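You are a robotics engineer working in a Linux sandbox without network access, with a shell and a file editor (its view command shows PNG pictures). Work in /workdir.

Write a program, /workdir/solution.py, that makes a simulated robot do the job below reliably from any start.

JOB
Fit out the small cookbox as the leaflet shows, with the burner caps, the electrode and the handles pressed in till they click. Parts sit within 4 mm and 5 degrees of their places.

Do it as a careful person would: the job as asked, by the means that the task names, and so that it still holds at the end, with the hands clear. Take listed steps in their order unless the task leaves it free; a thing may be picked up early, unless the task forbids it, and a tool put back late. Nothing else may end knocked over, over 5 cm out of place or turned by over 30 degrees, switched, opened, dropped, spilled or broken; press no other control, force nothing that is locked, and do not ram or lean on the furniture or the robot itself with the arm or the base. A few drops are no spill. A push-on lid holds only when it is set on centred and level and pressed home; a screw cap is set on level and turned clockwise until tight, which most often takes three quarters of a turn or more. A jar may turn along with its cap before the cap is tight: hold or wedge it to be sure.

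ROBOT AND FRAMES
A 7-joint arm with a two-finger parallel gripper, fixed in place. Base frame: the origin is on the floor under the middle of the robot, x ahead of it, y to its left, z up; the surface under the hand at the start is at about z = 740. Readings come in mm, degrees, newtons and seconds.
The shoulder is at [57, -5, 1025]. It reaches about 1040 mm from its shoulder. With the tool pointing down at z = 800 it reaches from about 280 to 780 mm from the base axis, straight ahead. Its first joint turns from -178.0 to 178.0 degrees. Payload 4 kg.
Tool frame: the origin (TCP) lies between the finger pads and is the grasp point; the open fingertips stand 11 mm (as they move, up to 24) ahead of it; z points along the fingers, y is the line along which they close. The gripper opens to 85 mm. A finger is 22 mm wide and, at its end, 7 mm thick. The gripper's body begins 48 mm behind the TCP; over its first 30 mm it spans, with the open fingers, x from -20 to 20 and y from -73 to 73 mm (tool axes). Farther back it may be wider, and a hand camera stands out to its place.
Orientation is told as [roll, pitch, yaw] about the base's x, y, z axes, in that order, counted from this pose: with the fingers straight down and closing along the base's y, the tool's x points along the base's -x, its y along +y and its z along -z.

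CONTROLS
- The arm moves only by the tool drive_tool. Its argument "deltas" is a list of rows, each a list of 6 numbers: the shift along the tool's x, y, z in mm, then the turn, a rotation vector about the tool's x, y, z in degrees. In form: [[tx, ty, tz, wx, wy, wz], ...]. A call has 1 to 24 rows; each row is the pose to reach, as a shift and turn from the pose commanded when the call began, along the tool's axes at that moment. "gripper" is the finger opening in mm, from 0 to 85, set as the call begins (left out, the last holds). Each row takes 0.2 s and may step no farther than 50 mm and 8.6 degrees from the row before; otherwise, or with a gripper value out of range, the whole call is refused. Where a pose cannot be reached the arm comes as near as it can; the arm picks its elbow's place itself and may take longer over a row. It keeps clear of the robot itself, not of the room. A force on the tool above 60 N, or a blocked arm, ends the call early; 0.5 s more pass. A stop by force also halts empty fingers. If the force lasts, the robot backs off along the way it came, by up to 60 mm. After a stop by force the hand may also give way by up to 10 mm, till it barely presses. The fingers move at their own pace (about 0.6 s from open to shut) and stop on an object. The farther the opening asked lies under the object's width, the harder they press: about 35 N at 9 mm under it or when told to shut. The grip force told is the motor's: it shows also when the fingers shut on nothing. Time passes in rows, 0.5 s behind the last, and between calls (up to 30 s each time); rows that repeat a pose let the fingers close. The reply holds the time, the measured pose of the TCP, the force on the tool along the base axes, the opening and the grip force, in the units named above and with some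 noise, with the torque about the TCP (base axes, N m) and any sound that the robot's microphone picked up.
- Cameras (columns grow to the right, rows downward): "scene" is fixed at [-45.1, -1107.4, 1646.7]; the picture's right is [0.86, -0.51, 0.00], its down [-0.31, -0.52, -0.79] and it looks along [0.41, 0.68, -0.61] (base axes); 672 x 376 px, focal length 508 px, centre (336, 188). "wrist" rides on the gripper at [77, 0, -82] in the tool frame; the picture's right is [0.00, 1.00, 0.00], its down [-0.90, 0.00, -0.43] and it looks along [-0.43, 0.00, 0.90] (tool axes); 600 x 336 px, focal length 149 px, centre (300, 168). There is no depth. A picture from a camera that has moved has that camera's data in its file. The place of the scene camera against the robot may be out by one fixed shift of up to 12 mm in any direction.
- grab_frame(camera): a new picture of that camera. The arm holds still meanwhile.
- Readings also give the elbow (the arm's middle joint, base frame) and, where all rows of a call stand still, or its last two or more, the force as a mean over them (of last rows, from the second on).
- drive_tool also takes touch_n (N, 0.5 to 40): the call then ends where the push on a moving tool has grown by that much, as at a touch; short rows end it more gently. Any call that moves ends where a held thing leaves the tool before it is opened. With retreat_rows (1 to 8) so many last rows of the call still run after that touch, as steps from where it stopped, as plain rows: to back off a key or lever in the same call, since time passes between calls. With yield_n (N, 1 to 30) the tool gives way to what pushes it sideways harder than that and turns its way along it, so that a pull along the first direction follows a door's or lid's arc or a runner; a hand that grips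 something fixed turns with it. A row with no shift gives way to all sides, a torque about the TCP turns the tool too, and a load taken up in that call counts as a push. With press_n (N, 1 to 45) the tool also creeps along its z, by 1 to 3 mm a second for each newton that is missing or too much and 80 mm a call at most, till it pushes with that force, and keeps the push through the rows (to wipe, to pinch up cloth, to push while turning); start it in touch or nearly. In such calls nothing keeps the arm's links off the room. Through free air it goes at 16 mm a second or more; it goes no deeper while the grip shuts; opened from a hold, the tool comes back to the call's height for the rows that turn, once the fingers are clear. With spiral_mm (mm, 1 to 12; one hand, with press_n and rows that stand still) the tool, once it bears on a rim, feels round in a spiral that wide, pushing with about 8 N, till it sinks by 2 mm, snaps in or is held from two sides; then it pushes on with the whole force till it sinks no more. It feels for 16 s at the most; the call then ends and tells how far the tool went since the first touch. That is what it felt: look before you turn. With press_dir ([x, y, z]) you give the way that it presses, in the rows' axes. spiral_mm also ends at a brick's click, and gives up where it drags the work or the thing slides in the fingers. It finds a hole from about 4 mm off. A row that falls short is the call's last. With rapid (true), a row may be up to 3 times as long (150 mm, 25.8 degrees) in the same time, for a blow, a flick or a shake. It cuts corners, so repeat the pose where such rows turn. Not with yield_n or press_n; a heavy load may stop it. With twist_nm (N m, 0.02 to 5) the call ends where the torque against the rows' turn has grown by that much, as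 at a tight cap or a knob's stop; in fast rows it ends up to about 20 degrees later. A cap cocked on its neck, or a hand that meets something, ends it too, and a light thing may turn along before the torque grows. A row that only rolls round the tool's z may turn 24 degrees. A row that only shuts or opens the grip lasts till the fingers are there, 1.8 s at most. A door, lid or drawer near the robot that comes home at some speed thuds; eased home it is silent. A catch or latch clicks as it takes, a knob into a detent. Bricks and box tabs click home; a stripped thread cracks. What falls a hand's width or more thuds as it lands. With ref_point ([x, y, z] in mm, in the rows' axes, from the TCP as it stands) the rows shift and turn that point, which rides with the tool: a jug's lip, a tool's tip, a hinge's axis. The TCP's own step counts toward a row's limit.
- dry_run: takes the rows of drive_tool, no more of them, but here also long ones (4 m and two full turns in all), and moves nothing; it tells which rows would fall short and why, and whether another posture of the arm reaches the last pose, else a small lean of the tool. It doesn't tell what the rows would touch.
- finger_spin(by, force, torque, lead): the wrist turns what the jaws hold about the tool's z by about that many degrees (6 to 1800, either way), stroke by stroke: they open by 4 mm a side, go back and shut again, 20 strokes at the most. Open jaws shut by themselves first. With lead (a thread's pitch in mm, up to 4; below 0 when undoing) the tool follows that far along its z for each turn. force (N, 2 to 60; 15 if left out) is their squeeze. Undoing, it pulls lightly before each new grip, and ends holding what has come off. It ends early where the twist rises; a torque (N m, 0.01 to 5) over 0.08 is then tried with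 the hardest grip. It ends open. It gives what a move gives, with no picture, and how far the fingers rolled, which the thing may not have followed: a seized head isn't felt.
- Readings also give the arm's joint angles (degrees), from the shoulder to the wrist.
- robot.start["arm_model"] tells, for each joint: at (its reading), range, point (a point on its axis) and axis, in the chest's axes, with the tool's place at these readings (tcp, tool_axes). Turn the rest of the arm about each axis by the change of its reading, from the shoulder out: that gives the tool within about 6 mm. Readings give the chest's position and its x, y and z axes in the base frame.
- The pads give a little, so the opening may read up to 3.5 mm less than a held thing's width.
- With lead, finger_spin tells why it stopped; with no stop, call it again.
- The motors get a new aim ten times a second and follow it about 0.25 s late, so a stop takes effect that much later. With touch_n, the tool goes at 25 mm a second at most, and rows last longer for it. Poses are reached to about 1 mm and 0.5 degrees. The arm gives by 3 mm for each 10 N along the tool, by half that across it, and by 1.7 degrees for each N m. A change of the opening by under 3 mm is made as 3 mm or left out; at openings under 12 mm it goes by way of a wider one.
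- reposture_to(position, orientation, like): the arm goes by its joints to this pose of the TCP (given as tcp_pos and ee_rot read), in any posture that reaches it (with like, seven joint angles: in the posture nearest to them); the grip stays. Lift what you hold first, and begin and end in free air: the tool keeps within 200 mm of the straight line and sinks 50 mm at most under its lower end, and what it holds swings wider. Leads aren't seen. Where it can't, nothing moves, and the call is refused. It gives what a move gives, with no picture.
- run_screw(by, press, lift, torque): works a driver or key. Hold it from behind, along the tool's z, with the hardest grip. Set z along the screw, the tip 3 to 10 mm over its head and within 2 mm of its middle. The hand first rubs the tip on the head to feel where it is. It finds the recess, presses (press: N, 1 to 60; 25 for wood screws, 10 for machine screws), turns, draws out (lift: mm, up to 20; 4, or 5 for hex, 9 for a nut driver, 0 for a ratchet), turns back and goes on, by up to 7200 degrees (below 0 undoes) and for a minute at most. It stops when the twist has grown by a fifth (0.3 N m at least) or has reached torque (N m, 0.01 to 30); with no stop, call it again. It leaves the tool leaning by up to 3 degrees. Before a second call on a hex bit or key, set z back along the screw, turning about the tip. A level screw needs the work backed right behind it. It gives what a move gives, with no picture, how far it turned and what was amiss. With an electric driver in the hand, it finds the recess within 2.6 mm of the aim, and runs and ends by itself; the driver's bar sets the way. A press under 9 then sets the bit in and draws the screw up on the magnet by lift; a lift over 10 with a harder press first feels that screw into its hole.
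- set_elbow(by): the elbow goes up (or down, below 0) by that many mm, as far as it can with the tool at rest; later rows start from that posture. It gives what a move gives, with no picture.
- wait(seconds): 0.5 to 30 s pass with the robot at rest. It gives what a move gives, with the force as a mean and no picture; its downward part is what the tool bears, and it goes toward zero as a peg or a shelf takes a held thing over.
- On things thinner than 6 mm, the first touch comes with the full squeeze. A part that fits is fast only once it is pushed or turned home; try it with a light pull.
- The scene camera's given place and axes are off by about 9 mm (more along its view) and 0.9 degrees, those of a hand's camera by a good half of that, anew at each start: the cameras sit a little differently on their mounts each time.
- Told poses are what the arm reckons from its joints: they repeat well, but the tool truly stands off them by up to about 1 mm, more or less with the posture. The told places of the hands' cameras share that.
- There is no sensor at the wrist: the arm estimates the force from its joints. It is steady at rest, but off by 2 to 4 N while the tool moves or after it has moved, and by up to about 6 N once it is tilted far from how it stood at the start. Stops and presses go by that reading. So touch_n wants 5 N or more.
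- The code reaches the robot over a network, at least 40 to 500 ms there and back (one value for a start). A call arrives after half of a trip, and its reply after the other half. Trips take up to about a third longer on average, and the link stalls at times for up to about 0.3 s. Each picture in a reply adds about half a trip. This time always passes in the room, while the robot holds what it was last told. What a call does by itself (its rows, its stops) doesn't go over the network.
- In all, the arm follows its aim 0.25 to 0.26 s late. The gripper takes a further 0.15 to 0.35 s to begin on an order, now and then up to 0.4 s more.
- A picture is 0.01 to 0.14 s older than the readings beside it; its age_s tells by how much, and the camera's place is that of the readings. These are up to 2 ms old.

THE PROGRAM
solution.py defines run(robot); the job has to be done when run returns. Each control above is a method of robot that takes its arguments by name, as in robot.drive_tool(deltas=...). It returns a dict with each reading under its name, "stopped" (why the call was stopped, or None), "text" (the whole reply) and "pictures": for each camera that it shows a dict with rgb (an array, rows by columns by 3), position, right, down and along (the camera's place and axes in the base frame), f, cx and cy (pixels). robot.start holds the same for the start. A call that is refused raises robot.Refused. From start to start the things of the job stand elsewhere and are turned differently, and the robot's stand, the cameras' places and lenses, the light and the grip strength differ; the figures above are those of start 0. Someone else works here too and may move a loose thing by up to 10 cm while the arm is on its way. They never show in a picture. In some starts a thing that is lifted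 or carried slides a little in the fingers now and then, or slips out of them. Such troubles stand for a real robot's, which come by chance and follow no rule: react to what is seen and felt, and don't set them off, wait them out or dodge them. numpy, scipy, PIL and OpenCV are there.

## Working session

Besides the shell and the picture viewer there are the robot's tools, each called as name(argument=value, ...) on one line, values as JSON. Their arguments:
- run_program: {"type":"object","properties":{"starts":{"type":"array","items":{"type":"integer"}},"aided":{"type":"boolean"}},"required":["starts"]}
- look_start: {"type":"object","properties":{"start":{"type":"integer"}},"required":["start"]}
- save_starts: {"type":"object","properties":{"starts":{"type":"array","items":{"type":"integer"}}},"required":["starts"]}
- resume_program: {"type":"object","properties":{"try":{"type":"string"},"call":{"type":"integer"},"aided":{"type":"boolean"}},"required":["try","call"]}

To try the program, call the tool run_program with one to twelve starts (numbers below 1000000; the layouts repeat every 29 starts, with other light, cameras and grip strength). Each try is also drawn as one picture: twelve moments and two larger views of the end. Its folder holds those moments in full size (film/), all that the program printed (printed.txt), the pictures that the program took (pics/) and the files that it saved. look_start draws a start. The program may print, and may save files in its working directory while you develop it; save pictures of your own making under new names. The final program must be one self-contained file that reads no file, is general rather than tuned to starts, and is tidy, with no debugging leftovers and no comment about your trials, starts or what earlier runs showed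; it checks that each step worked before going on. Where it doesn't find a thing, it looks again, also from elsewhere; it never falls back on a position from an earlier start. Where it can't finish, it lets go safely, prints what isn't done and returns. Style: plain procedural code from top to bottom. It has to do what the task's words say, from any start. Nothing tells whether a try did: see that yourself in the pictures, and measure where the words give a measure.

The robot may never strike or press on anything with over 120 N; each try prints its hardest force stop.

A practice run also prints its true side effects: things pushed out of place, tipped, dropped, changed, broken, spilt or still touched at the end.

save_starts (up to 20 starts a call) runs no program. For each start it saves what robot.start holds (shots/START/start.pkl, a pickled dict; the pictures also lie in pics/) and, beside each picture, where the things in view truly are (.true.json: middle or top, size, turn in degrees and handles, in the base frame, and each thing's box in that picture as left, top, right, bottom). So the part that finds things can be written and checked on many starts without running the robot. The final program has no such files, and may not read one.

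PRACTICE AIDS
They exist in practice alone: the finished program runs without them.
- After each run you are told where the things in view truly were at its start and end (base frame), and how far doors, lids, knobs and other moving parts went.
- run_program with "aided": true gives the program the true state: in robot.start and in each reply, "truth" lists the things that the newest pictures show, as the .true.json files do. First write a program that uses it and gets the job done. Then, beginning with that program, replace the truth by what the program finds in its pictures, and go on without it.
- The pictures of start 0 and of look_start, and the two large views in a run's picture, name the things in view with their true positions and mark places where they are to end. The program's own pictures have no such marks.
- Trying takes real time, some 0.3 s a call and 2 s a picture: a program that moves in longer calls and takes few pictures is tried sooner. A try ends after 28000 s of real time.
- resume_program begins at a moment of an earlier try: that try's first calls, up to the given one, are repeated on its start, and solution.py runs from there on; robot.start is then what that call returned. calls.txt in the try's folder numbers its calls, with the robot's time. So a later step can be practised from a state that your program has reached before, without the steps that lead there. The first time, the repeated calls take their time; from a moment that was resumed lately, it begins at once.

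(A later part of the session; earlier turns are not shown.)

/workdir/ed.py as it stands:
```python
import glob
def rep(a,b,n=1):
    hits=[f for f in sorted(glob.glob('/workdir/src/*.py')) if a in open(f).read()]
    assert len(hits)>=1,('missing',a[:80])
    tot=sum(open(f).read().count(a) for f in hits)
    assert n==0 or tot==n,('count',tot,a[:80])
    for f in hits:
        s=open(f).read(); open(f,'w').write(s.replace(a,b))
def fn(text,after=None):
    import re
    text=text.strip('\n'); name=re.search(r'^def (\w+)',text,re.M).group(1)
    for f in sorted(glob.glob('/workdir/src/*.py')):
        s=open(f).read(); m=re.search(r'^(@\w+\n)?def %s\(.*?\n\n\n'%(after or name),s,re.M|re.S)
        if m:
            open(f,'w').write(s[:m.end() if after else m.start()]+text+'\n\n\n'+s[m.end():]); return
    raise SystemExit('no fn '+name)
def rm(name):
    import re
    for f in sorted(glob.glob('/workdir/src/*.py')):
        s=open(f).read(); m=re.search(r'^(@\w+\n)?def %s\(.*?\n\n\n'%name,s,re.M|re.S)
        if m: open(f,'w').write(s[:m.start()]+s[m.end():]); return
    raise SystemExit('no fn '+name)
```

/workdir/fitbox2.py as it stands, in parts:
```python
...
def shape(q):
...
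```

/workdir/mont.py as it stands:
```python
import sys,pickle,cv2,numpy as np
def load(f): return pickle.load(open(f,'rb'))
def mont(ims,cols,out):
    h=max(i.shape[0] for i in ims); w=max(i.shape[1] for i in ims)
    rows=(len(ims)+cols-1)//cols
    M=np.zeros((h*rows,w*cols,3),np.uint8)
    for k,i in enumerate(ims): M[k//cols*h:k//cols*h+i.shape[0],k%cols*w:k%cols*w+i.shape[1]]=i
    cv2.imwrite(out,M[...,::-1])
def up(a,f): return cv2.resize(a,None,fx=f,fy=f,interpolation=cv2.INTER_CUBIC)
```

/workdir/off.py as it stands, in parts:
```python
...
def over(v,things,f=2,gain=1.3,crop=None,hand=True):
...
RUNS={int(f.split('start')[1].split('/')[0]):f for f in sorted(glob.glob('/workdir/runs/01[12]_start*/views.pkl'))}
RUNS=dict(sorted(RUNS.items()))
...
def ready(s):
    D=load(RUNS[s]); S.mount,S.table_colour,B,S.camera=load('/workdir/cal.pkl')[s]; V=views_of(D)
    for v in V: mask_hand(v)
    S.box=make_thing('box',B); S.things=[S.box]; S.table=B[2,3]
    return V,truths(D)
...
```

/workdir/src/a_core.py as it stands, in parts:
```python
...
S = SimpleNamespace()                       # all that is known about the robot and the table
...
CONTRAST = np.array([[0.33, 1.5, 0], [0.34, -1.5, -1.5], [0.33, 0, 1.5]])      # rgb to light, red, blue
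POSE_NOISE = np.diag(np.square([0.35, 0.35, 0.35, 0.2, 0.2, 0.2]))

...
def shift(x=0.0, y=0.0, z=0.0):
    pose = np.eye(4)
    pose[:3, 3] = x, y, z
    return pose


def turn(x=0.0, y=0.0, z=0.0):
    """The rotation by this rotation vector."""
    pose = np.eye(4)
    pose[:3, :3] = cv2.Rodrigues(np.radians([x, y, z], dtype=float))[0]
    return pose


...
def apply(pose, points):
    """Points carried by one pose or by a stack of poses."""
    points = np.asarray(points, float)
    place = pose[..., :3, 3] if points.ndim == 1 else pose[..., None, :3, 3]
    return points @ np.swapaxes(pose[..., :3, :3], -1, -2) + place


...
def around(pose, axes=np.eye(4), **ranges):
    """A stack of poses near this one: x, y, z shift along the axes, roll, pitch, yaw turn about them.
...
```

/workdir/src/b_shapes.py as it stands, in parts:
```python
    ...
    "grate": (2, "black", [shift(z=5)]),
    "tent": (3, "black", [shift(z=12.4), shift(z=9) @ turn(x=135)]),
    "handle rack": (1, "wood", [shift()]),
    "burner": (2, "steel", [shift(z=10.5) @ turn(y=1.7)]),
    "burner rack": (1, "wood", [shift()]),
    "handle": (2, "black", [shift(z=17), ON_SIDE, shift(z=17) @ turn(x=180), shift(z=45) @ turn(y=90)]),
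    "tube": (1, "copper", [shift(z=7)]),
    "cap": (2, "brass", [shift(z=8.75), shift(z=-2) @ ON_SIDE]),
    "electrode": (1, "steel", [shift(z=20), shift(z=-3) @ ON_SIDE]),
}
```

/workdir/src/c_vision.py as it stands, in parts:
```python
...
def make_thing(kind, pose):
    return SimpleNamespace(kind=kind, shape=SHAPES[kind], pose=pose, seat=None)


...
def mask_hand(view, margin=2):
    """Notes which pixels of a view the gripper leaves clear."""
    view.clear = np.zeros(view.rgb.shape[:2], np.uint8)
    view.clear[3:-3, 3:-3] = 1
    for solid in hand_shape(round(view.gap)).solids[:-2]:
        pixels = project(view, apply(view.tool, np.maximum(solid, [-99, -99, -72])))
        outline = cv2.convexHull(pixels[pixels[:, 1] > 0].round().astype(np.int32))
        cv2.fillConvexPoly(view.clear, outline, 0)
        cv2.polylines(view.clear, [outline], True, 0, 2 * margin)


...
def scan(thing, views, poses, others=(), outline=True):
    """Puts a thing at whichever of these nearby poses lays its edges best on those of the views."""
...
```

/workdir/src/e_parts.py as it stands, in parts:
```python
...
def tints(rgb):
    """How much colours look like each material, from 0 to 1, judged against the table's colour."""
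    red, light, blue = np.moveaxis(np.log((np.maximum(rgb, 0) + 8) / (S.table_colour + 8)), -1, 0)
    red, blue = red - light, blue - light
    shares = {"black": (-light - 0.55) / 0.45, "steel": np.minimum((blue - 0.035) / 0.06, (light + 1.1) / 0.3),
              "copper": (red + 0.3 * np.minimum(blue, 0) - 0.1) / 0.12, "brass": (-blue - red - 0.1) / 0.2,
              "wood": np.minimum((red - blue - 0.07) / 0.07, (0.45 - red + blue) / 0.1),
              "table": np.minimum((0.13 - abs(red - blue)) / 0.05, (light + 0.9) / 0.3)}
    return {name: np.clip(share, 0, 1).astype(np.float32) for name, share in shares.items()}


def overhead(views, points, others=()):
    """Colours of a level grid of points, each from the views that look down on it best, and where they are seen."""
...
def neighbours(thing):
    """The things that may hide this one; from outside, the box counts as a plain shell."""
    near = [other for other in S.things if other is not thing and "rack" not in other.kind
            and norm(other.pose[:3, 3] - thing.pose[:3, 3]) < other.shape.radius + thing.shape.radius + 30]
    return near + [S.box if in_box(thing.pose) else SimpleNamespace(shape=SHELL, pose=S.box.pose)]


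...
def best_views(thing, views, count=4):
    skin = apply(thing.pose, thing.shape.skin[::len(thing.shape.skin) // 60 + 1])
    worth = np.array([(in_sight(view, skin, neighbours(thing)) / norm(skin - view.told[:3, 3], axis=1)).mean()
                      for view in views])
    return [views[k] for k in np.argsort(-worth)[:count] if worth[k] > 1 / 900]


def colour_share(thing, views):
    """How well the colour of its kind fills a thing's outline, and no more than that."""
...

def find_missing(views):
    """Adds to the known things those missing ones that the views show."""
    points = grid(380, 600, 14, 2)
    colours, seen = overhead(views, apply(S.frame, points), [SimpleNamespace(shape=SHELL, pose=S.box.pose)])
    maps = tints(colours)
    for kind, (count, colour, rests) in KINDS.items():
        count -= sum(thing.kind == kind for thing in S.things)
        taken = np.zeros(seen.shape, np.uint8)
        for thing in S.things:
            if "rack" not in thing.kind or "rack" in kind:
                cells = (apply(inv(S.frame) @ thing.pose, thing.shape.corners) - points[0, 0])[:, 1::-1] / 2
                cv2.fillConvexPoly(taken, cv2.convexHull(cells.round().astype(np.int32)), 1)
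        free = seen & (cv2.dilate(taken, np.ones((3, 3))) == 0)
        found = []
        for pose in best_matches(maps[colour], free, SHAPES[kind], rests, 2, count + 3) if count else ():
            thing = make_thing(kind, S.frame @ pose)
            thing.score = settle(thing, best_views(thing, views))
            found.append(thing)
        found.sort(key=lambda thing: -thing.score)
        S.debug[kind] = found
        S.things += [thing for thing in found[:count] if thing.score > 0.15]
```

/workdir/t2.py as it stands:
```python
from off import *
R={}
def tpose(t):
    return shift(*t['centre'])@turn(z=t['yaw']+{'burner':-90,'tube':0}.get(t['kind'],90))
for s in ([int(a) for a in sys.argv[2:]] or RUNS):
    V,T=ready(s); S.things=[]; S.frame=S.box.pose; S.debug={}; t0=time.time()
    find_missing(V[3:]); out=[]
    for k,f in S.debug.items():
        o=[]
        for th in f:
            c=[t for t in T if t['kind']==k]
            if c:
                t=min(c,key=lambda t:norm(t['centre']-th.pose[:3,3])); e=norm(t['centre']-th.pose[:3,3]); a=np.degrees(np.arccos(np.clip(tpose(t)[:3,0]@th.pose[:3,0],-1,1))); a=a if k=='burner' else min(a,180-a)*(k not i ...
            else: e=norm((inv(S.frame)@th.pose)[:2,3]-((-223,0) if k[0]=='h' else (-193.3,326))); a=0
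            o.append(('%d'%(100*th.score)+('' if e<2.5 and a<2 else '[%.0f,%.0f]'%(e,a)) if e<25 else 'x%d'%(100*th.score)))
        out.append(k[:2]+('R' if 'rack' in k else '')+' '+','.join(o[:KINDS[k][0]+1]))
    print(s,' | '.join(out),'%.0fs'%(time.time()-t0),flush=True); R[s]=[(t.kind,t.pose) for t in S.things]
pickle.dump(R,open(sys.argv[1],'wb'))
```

View /workdir/v/a.png

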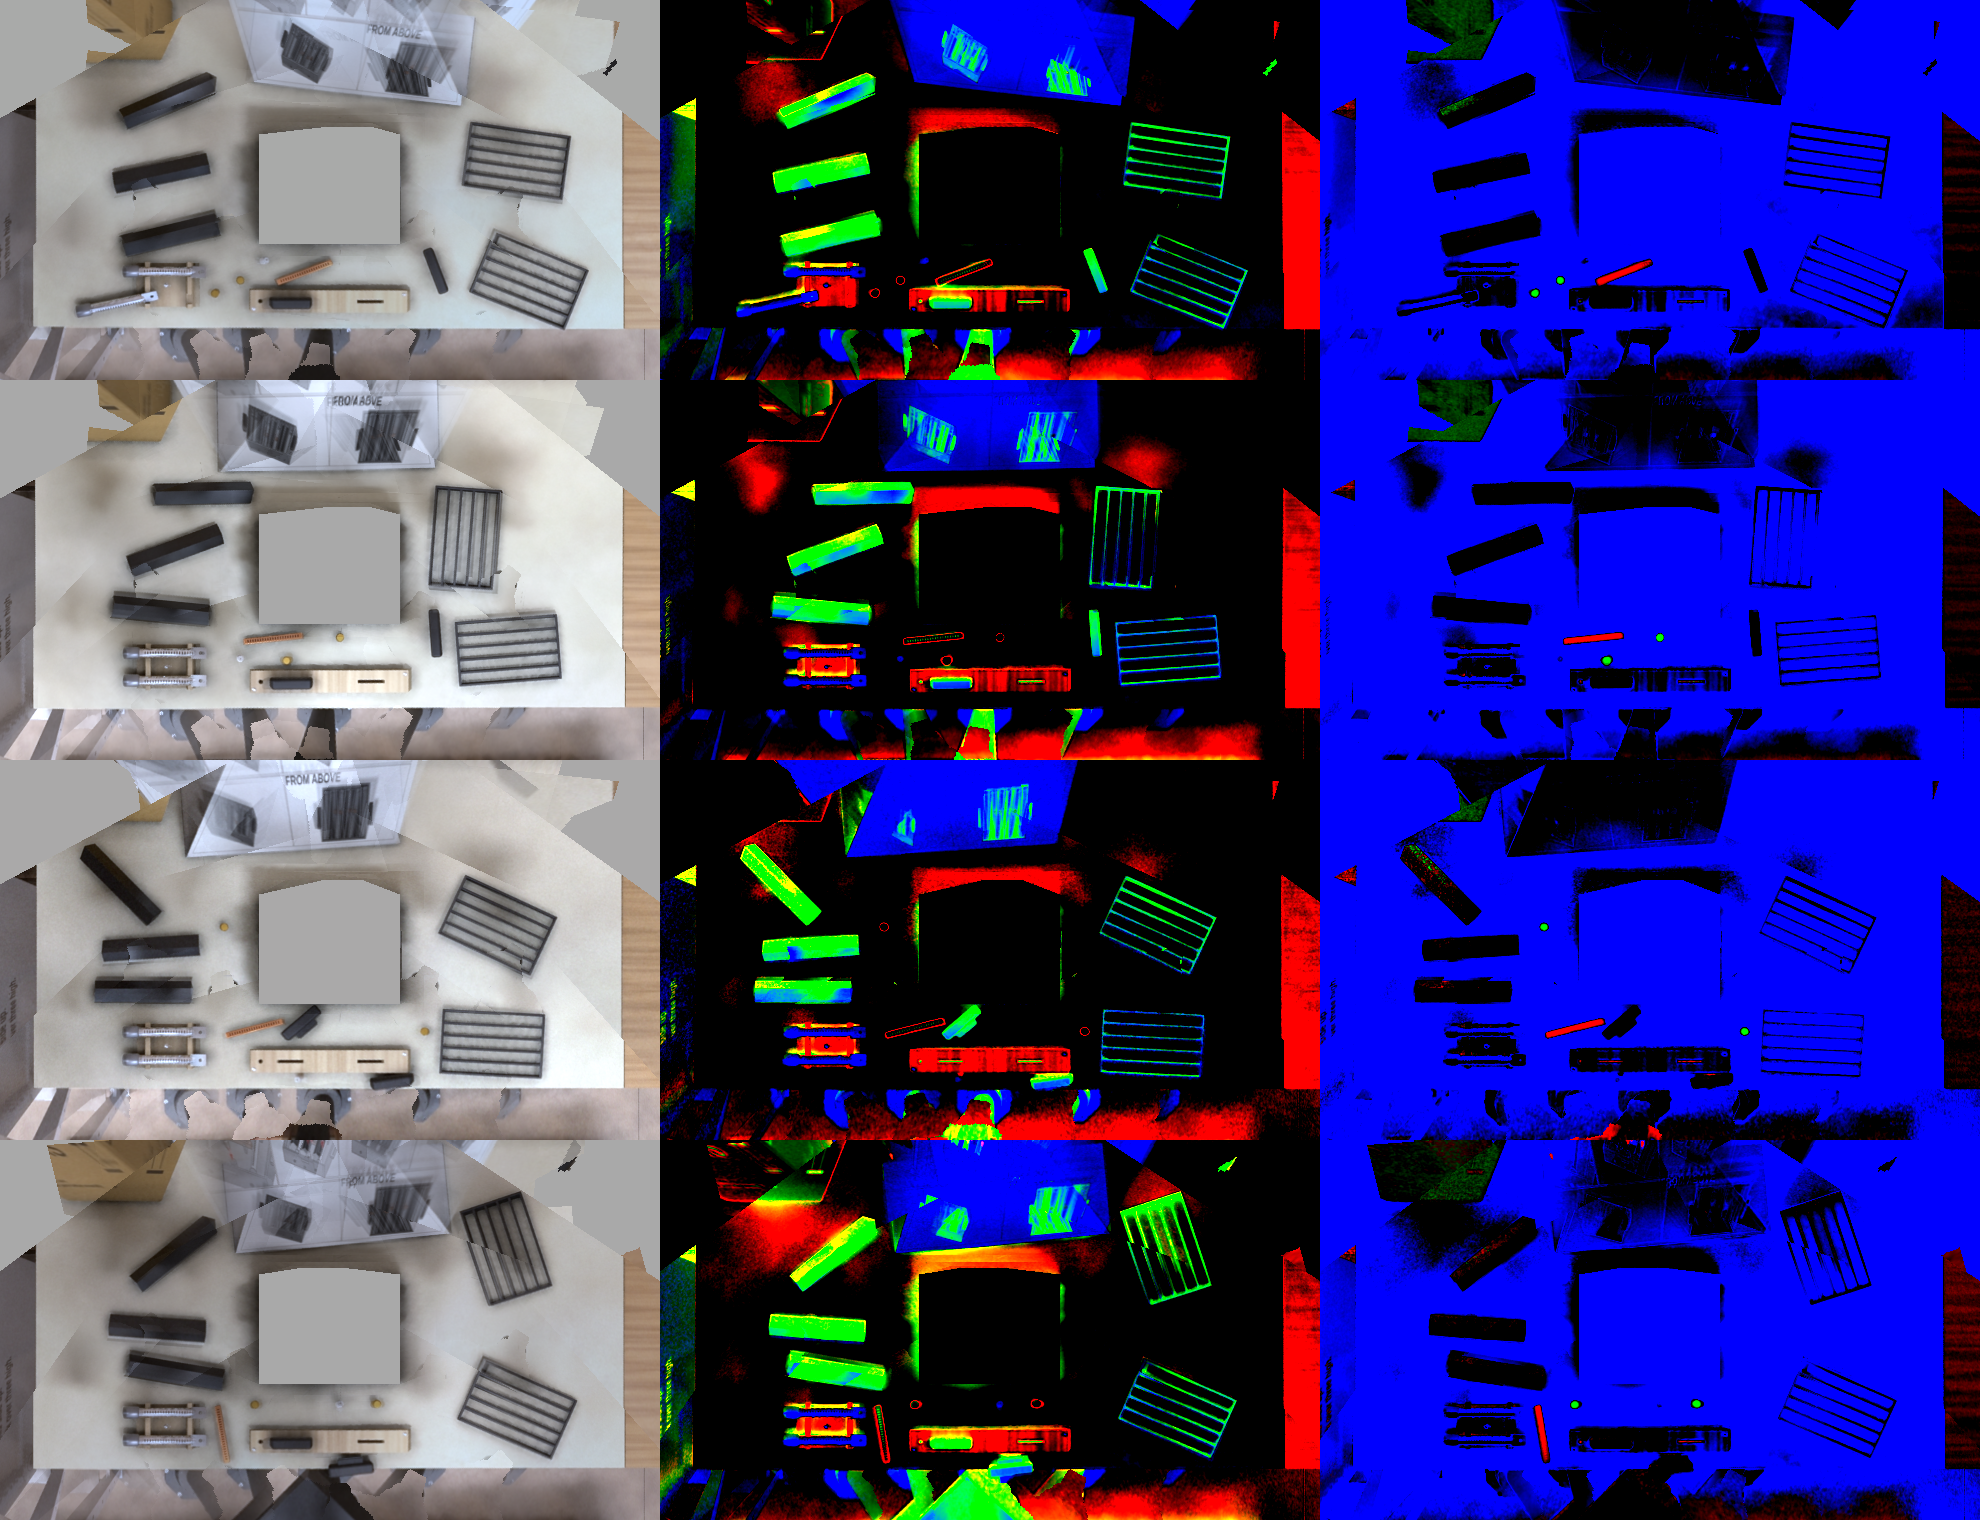

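```bash
cd /workdir && cat >> off.py <<'E'
def tpose(t):
    return shift(*t['centre'])@turn(z=t['yaw']+{'burner':-90,'tube':0}.get(t['kind'],90))
E
python - <<'E'
from off import *
R=load('/tmp/a.pkl'); ims=[]
for s,kind,n in((6,'tent',2),(10,'burner',0),(10,'handle',0)):
    V,T=ready(s); S.things=[make_thing(*a) for a in R[s]]; th=[t for t in S.things if t.kind==kind][n]
    t=min(T,key=lambda t:norm(t['centre']-th.pose[:3,3])); print(th.pose[:3,3]-t['centre'])
    vs=best_views(th,V[3:]); print([[i for i,w in enumerate(V) if w is v] for v in vs])
    ims+=[over(v,[th],3,crop=(th.pose[:3,3],480,330)) for v in vs]
mont(ims,4,'v/a.png')
E
```

```text
[-0.63 -3.9  11.21]
[[14], [15], [3], [5]]
[-0.64  0.46 -8.27]
[[17], [18], [16], [9]]
[ 0.3  -0.15 11.87]
[[18], [9], [17], [4]]
```

View /workdir/v/a.png

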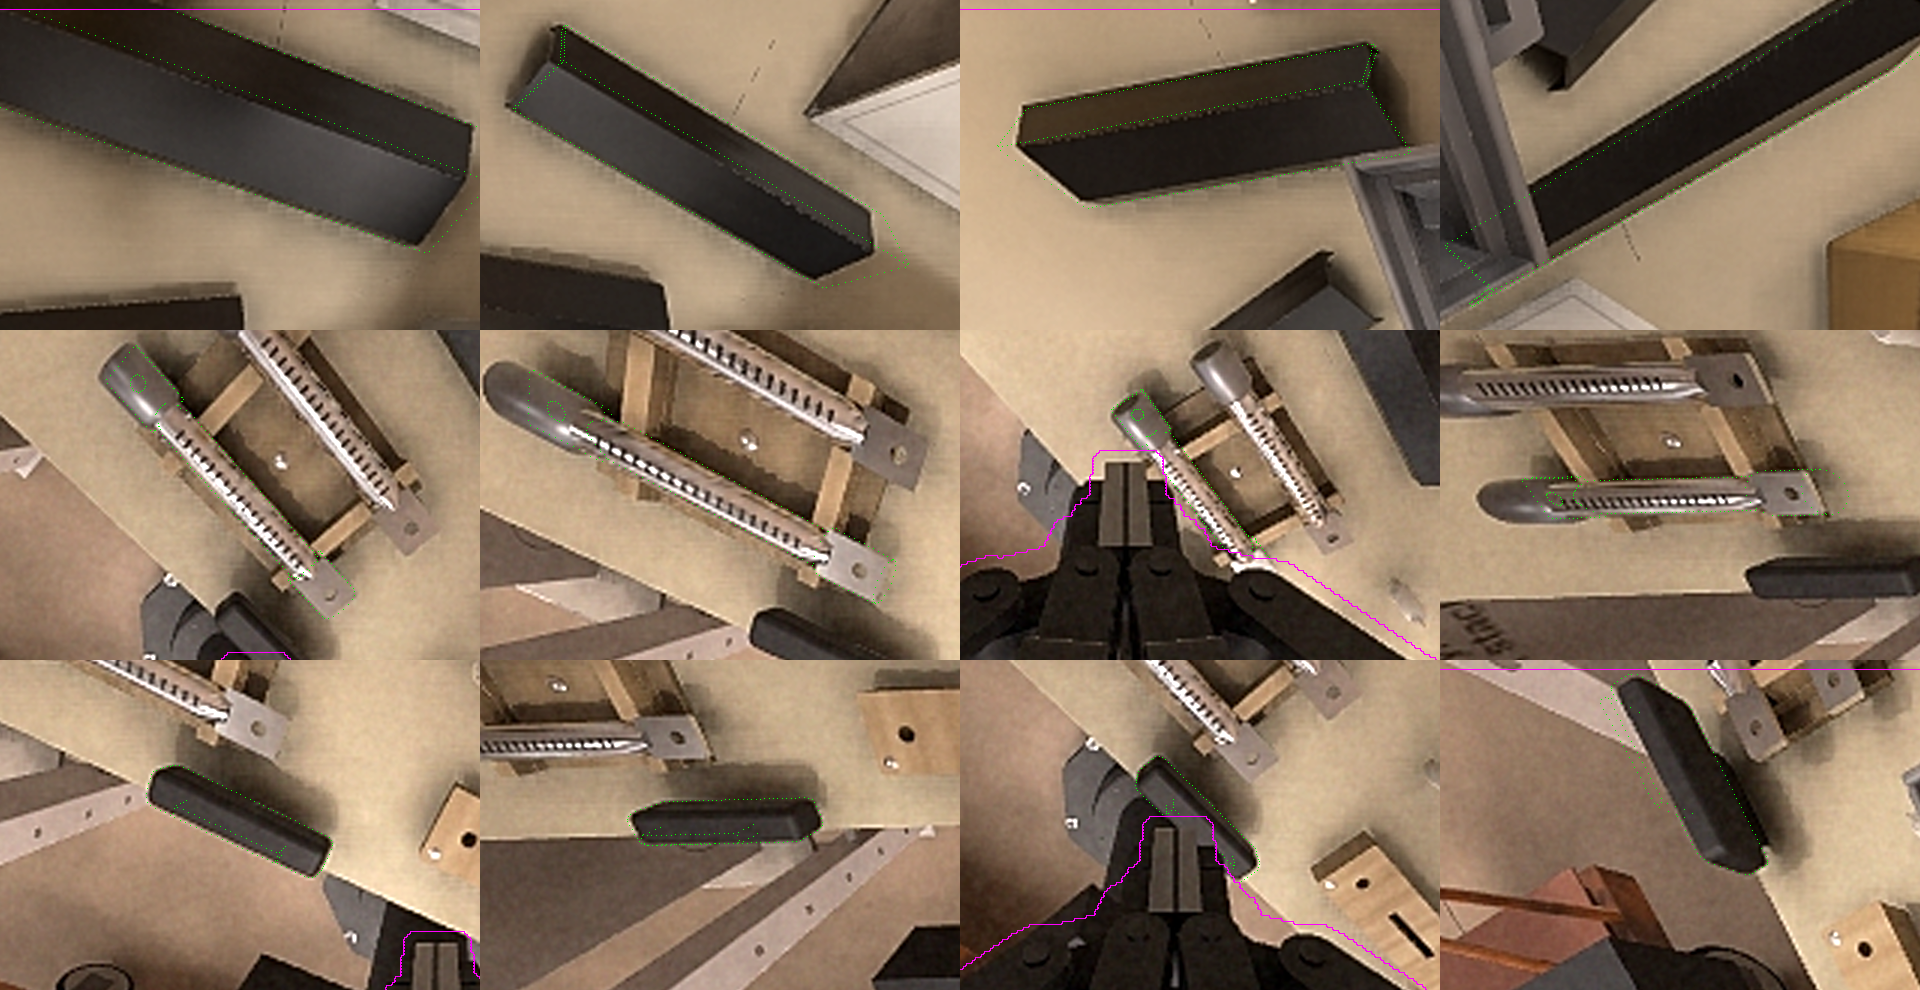

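```bash
cd /workdir && python - <<'E'
from ed import *
rep('''    "tent": (3, "black", [shift(z=12.4), shift(z=9) @ turn(x=135)]),''','''    "tent": (3, "black", [shift(z=12.4), shift(z=9) @ turn(x=135), shift(z=9) @ turn(x=-135)]),''')
rep('''[shift(z=10.5) @ turn(y=1.7)]),''','''[shift(z=10.5) @ turn(z=yaw) @ turn(y=1) for yaw in (0, 180)]),''')
rep('''[shift(z=17), ON_SIDE, shift(z=17) @ turn(x=180), shift(z=45) @ turn(y=90)]),''','''[shift(z=17), ON_SIDE, turn(z=180) @ ON_SIDE, shift(z=17) @ turn(x=180)]),''')
rep('''[shift(z=8.75), shift(z=-2) @ ON_SIDE]),''','''[shift(z=8.75)] + [shift(z=-2) @ turn(z=yaw) @ ON_SIDE for yaw in range(0, 180, 45)]),''')
rep('''[shift(z=20), shift(z=-3) @ ON_SIDE]),''','''[shift(z=20)] + [shift(z=-3) @ turn(z=yaw) @ ON_SIDE for yaw in range(0, 360, 45)]),''')
rep('"black": (-light - 0.55) / 0.45,','"black": (-light - 0.35) / 0.55,')
rep('''"table": np.minimum((0.13 - abs(red - blue)) / 0.05, (light + 0.9) / 0.3)}''','''"table": np.min([2 - abs(red + blue) / 0.03, 2 - abs(red - blue - 0.05) / 0.08, 3 + light / 0.3], axis=0)}''')
fn('''
def best_matches(tint, seen, shape, rest, step, count):
    """Where the top view of a shape covers a tint and has none around it: poses about the middle of the map."""
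    size = int(shape.radius / step) + 6
    yaws = np.linspace(0, 180, int(shape.radius / 3) if shape.radius > 30 else 1, endpoint=False)
    best, best_yaw = np.zeros(tint.shape, np.float32), np.zeros(tint.shape)
    tint = np.where(seen, tint, np.float32(0.25))
    for yaw in yaws:
        inside = np.zeros((2 * size + 1, 2 * size + 1), np.float32)
        inside[tuple((apply(turn(z=yaw) @ rest, shape.skin)[:, :2] / step + size).round().astype(int).T)] = 1
        inside = cv2.morphologyEx(inside, cv2.MORPH_CLOSE, np.ones((3, 3)))
        rim = cv2.dilate(inside, np.ones((9, 9))) - inside
        score = cv2.filter2D(tint, -1, inside / inside.sum() - rim / rim.sum())
        best_yaw[score > best], best = yaw, np.maximum(score, best)
    found = []
    while len(found) < count and best.max() > 0.12:
        cell = np.unravel_index(best.argmax(), best.shape)
        found.append(shift(*(cell - np.array(best.shape) / 2) * step) @ turn(z=best_yaw[cell]))
        cover = apply(found[-1] @ rest, shape.corners)[:, :2] / step + np.array(best.shape) / 2
        paint(best, cover[:, ::-1], 0, 3)
    return found
''')
fn('''
def paint(image, pixels, value, margin=0):
    """Fills the convex hull of some pixel places, widened by a margin."""
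    outline = cv2.convexHull(pixels.round().astype(np.int32))
    cv2.fillConvexPoly(image, outline, value)
    cv2.polylines(image, [outline], True, value, max(1, 2 * margin))
''',after='sample')
rep('''        outline = cv2.convexHull(pixels[pixels[:, 1] > 0].round().astype(np.int32))
        cv2.fillConvexPoly(view.clear, outline, 0)
        cv2.polylines(view.clear, [outline], True, 0, 2 * margin)
''','''        paint(view.clear, pixels[pixels[:, 1] > 0], 0, margin)
''')
fn('''
def settle(kind, spot, views):
    """The thing near this spot on the table, in whichever of its rests the views bear out best."""
    rests = KINDS[kind][2]
    tries = [make_thing(kind, spot @ rest) for rest in rests]
    views, others = best_views(tries[0], views), neighbours(tries[0])
    rise = 0.02 if "rack" in kind or kind in ("grate", "tent") else 4.5
    swivel = min(20, 350 / SHAPES[kind].radius)
    for thing in tries:
        near = around(shift(z=rise) @ thing.pose, x=(9, 3), y=(9, 3), z=(rise, 4.5), yaw=(swivel, swivel / 2))
        scan(thing, views, near, others)
        thing.score = fit(thing, views, (5, 5, rise, 0.05, 0.05, 5), (3, 2, 1.5), others) * colour_share(thing, views)
        thing.score *= 1 if thing.pose[2, 2] > 0.9 else 0.88
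    return max(tries, key=lambda thing: thing.score)
''')
fn('''
def map_table(views):
    """Notes where the table top extends, and where tall things stand on it behind the cookbox."""
    points = apply(S.frame, PLAN * [1, 1, 0])
    bare = np.zeros(PLAN.shape[:2], np.uint8)
    for view in views:
        colours, seen = overhead([view], points)
        bare |= cv2.morphologyEx(np.uint8(seen & (tints(cv2.blur(colours, (3, 3)))["table"] > 0.5)), cv2.MORPH_OPEN, disc(4))
    colours, seen = overhead(views, points)
    plain = cv2.morphologyEx(np.uint8(seen & (tints(cv2.blur(colours, (3, 3)))["table"] > 0.8)), cv2.MORPH_OPEN, disc(8))
    _, labels, sizes, _ = cv2.connectedComponentsWithStats(plain)
    S.top = np.zeros_like(bare)
    paint(S.top, np.argwhere(plain & (sizes[labels, cv2.CC_STAT_AREA] > 1500))[:, ::-1], 1)
    S.tall = cv2.morphologyEx(np.uint8((bare == 0) & (PLAN[..., 0] > 130)), cv2.MORPH_OPEN, np.ones((40, 80)))
    S.bare = bare; S.plain = plain
''',after='settle')
fn('''
def disc(radius):
    return cv2.getStructuringElement(cv2.MORPH_ELLIPSE, (2 * radius + 1, 2 * radius + 1))
''',after='grid')
fn('''
def find_missing(views):
    """Adds to the known things those missing ones that the views show."""
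    colours, seen = overhead(views, apply(S.frame, PLAN), [SimpleNamespace(shape=SHELL, pose=S.box.pose)])
    maps = tints(colours)
    for kind, (count, colour, rests) in KINDS.items():
        count -= sum(thing.kind == kind for thing in S.things)
        free = cv2.dilate(S.top, disc(12)) & seen & (S.tall == 0)
        for thing in S.things:
            if "rack" not in thing.kind or "rack" in kind:
                paint(free, (apply(inv(S.frame) @ thing.pose, thing.shape.corners) - PLAN[0, 0])[:, 1::-1] / 2, 0, 1)
        spots = best_matches(maps[colour], free, SHAPES[kind], rests[0], 2, count + 2) if count else []
        found = sorted((settle(kind, S.frame @ spot, views) for spot in spots), key=lambda thing: -thing.score)
        S.debug[kind] = found
        S.things += [thing for thing in found[:count] if thing.score > 0.15]
''')
rm('grid')
rep('''POSE_NOISE = np''','''PLAN = np.moveaxis(np.mgrid[-460:460:2, -700:700:2, 14:15][..., 0], 0, -1)     # map cells around the cookbox
POSE_NOISE = np''')
E
cat > t3.py <<'E'
from off import *
ims=[]
for s in map(int,sys.argv[1:]):
    V,T=ready(s); S.frame=S.box.pose; t=time.time(); map_table(V[3:]); print(time.time()-t)
    c,seen=overhead(V[3:],apply(S.frame,PLAN)); m=tints(c)
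    f=lambda a:np.ascontiguousarray(np.clip(a,0,255).astype(np.uint8)[::-1,::-1])
    a=c/S.table_colour*170
    for k,col in((S.top,(0,255,0)),(S.tall,(255,0,0))): a[cv2.morphologyEx(k,cv2.MORPH_GRADIENT,np.ones((3,3)))>0]=col
    a[...,2]-=40*S.bare; a[...,0]-=40*S.plain
    ims+=[cv2.resize(f(a),None,fx=.68,fy=.68,interpolation=cv2.INTER_AREA)]
mont(ims,4,'v/a.png')
E
python t3.py 0 1 2 3 4 5 6 11 13 14 17 19 20 22 25 26 | head -1
```

```text
1.3990695476531982
```

View /workdir/v/a.png

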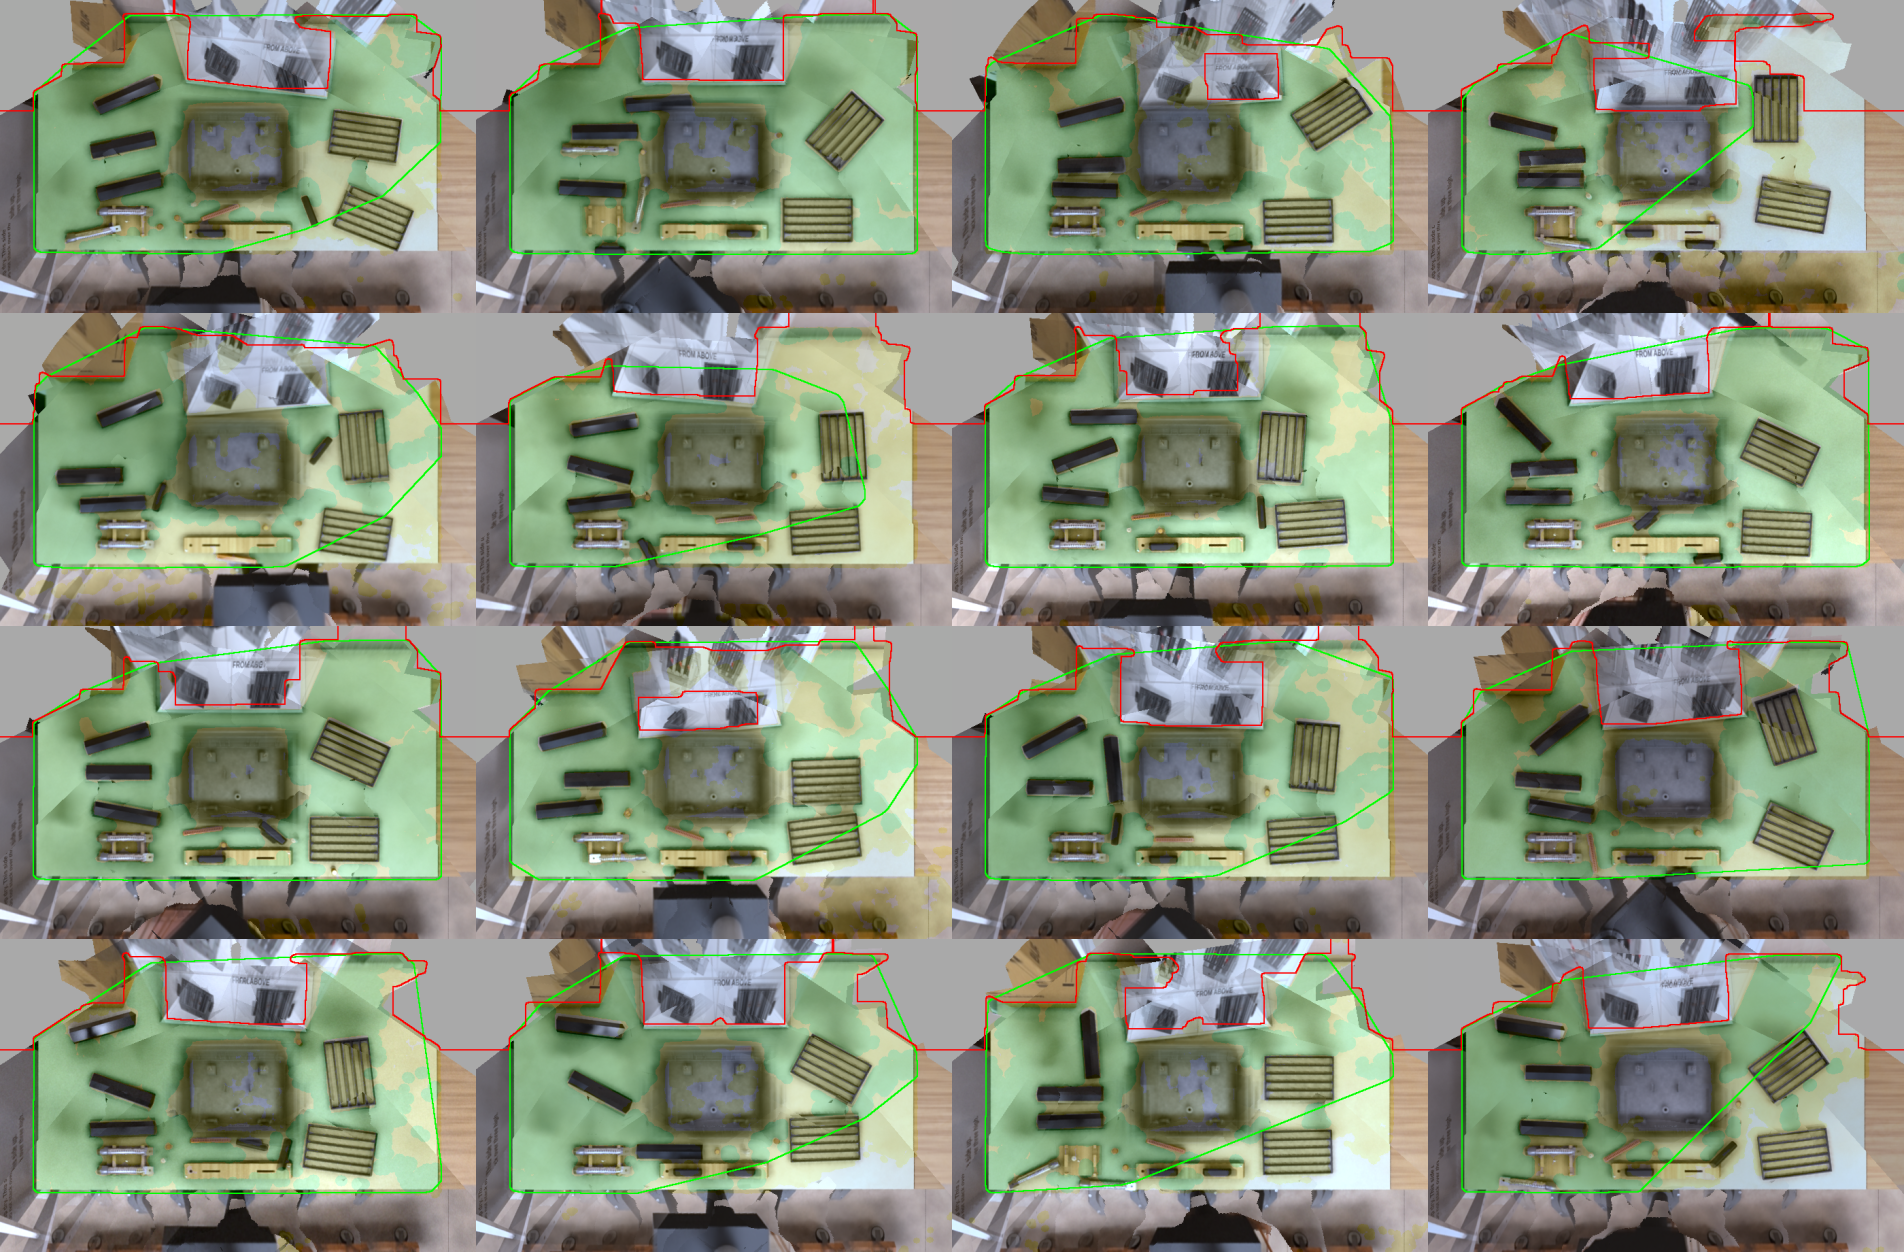

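```bash
cd /workdir && python - <<'E'
from ed import *
rep('''"table": np.min([2 - abs(red + blue) / 0.03, 2 - abs(red - blue - 0.05) / 0.08, 3 + light / 0.3], axis=0)}''','''"paper": np.maximum(blue - red - 0.07, red - blue - 0.27) / 0.08}''')
fn('''
def map_table(views):
    """Notes where the table top extends, and where tall things stand on it behind the cookbox."""
    colours = cv2.blur(overhead(views, apply(S.frame, PLAN * [1, 1, 0]))[0], (3, 3))
    x, y = PLAN[..., 0], PLAN[..., 1]
    along_x, along_y = (norm(step, axis=2) for step in np.gradient(np.log(colours + 8) @ CONTRAST, axis=(0, 1)))
    front = x[(np.percentile(along_x, 35, axis=1) * (x[:, 0] < -130) * (x[:, 0] > -400)).argmax(), 0]
    ends = np.percentile(along_y[(x[:, 0] > front) & (x[:, 0] < 100)], 20, axis=0)
    right, left = (y[0, (ends * (side * y[0] > 450)).argmax()] for side in (-1, 1))
    S.top = np.uint8((x > front) & (y > right) & (y < left))
    tall = cv2.morphologyEx(np.uint8((tints(colours)["paper"] > 0.5) & (x > 120)), cv2.MORPH_OPEN, np.ones((33, 33)))
    depth = np.cumsum(np.maximum.accumulate(cv2.dilate(tall, np.ones((3, 13)))), axis=0)
    S.tall = np.where((y < right - 40) | (y > left + 40), 900, np.minimum(6 * depth, 270))
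''')
E
cat > t3.py <<'E'
from off import *
ims=[]
for s in RUNS:
    V,T=ready(s); S.frame=S.box.pose; t=time.time(); map_table(V[3:])
    c,seen=overhead(V[3:],apply(S.frame,PLAN*[1,1,0])); m=tints(c)
    f=lambda a:np.ascontiguousarray(np.clip(a,0,255).astype(np.uint8)[::-1,::-1])
    a=c/S.table_colour*170
    for k,col in((S.top,(0,255,0)),(np.uint8(S.tall>0),(255,0,0))): a[cv2.morphologyEx(k,cv2.MORPH_GRADIENT,np.ones((3,3)))>0]=col
    ims+=[cv2.resize(f(a)[40:400],None,fx=.55,fy=.55,interpolation=cv2.INTER_AREA)]
mont(ims,5,'v/a.png')
E
python t3.py
```

```text
(no output)
```

View /workdir/v/a.png

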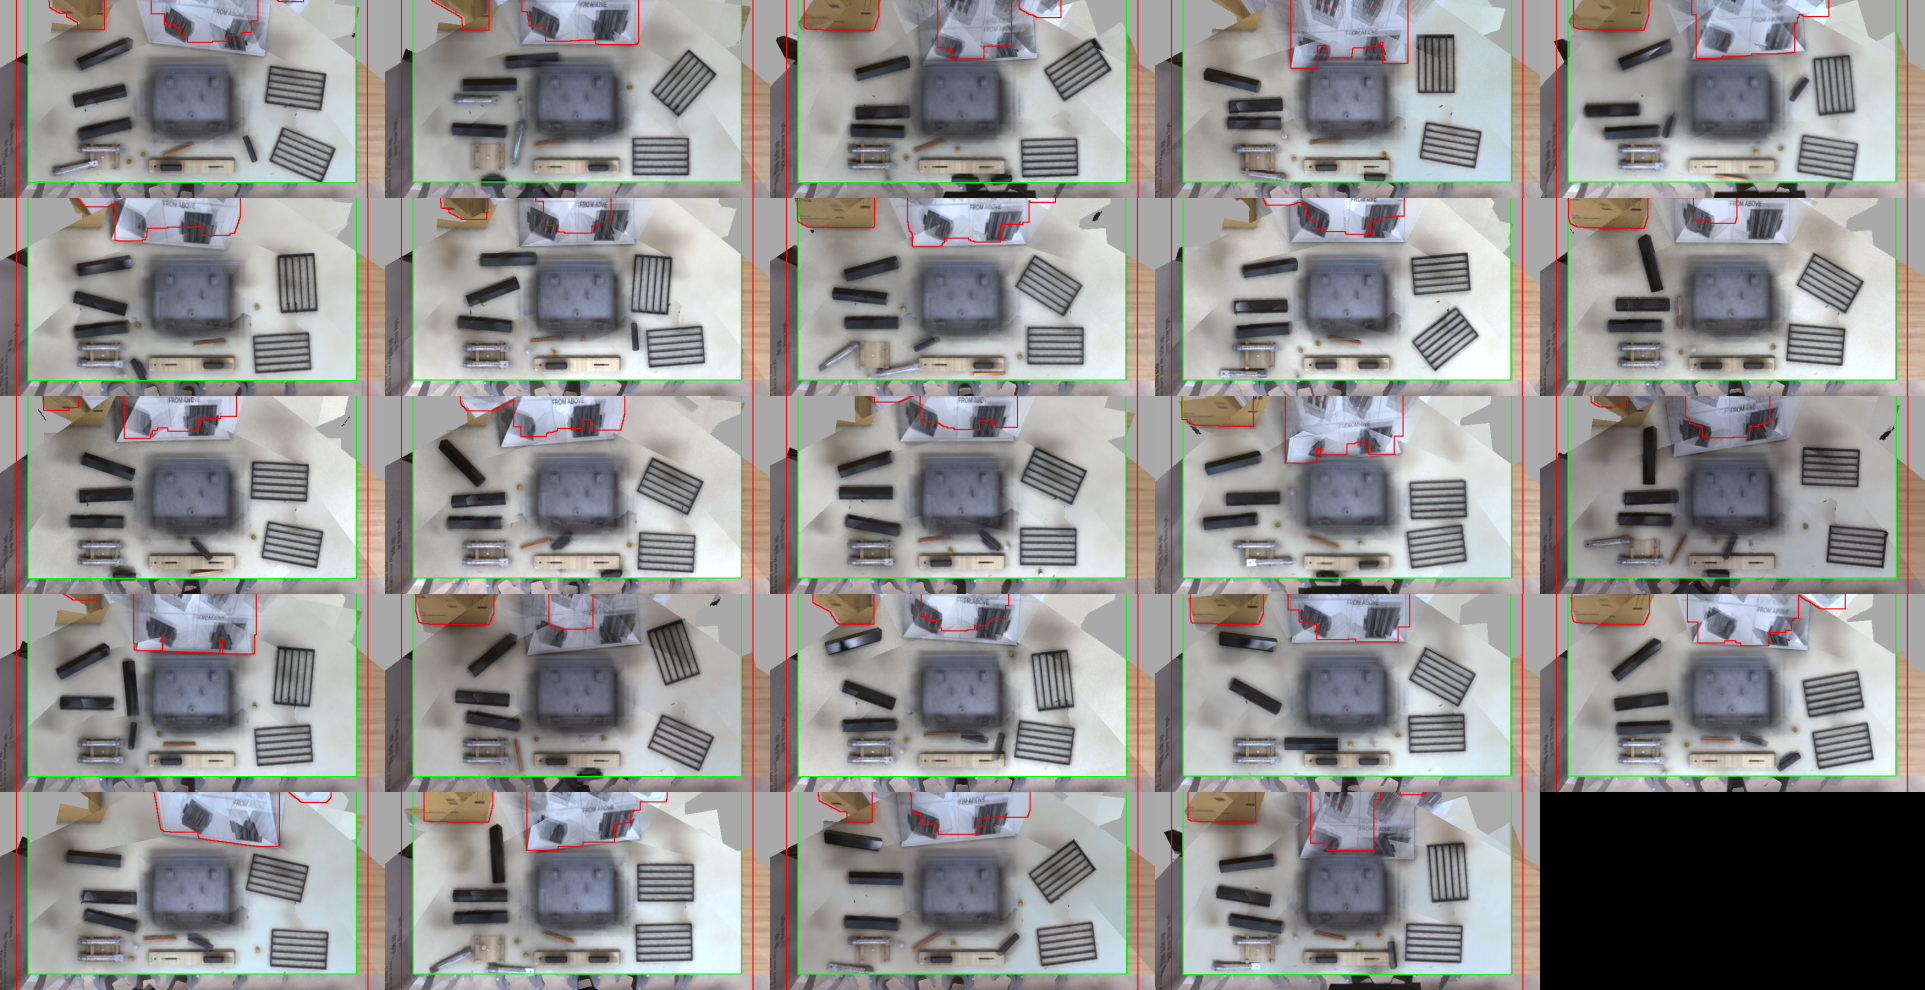

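```bash
cd /workdir && python - <<'E'
from ed import *
rep('''np.maximum(blue - red - 0.07, red - blue - 0.27) / 0.08}''','''np.maximum(blue - 0.02, -blue - 0.14) / 0.07}''')
rep('''cv2.MORPH_OPEN, np.ones((33, 33)))''','''cv2.MORPH_CLOSE, disc(2))
    tall = cv2.morphologyEx(tall, cv2.MORPH_OPEN, np.ones((33, 33)))''')
E
python t3.py
```

```text
(no output)
```

View /workdir/v/a.png

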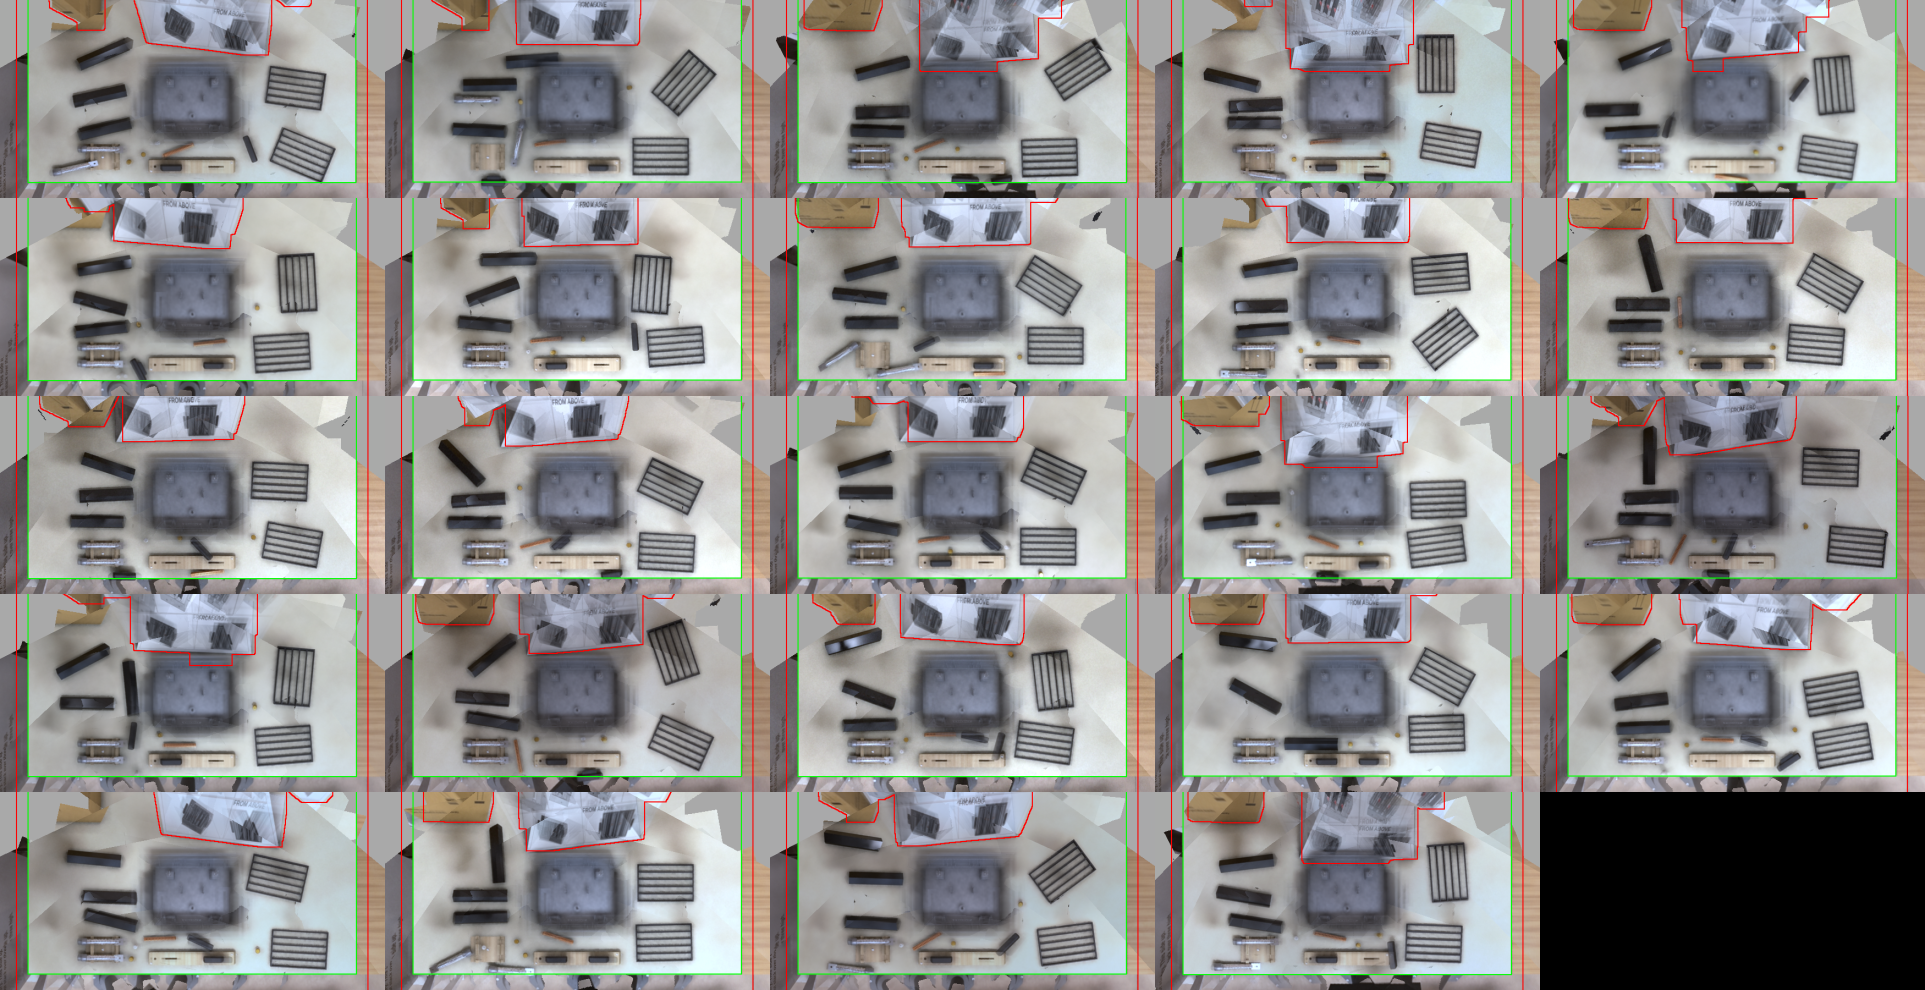

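```bash
cd /workdir && python - <<'E'
from ed import *
rep('SimpleNamespace(shape=SHELL, pose=S.box.pose)','shell()',0)
fn('''
def shell():
    """The cookbox as a plain solid, which is all that matters for things outside it."""
    return SimpleNamespace(shape=SHELL, pose=S.box.pose)
''',after='best_matches')
rep('apply(S.frame, PLAN * [1, 1, 0]))[0]','apply(S.frame, PLAN * [1, 1, 0]), [shell()])[0]')
rep('"""The things that may hide this one; from outside, the box counts as a plain shell."""','"""The things that may hide this one."""')
E
cat > det.sh <<'E'
export OMP_NUM_THREADS=1 OPENBLAS_NUM_THREADS=1; python t2.py /tmp/a.pkl 0 1 2 3 4 5 6 7 8 9 10 11 > /tmp/a.txt & python t2.py /tmp/b.pkl 13 14 15 17 19 20 22 23 24 25 26 27 > /tmp/b.txt; wait; cat /tmp/a.txt /tmp/b.txt
E
bash det.sh
```

```text
Traceback (most recent call last):
  File "/workdir/t2.py", line 7, in <module>
    find_missing(V[3:]); out=[]
    ~~~~~~~~~~~~^^^^^^^
  File "/workdir/src/e_parts.py", line 126, in find_missing
    free = cv2.dilate(S.top, disc(12)) & seen & (S.tall == 0)
                      ^^^^^
AttributeError: 'types.SimpleNamespace' object has no attribute 'top'
Traceback (most recent call last):
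  File "/workdir/t2.py", line 7, in <module>
    find_missing(V[3:]); out=[]
    ~~~~~~~~~~~~^^^^^^^
  File "/workdir/src/e_parts.py", line 126, in find_missing
    free = cv2.dilate(S.top, disc(12)) & seen & (S.tall == 0)
                      ^^^^^
AttributeError: 'types.SimpleNamespace' object has no attribute 'top'
```

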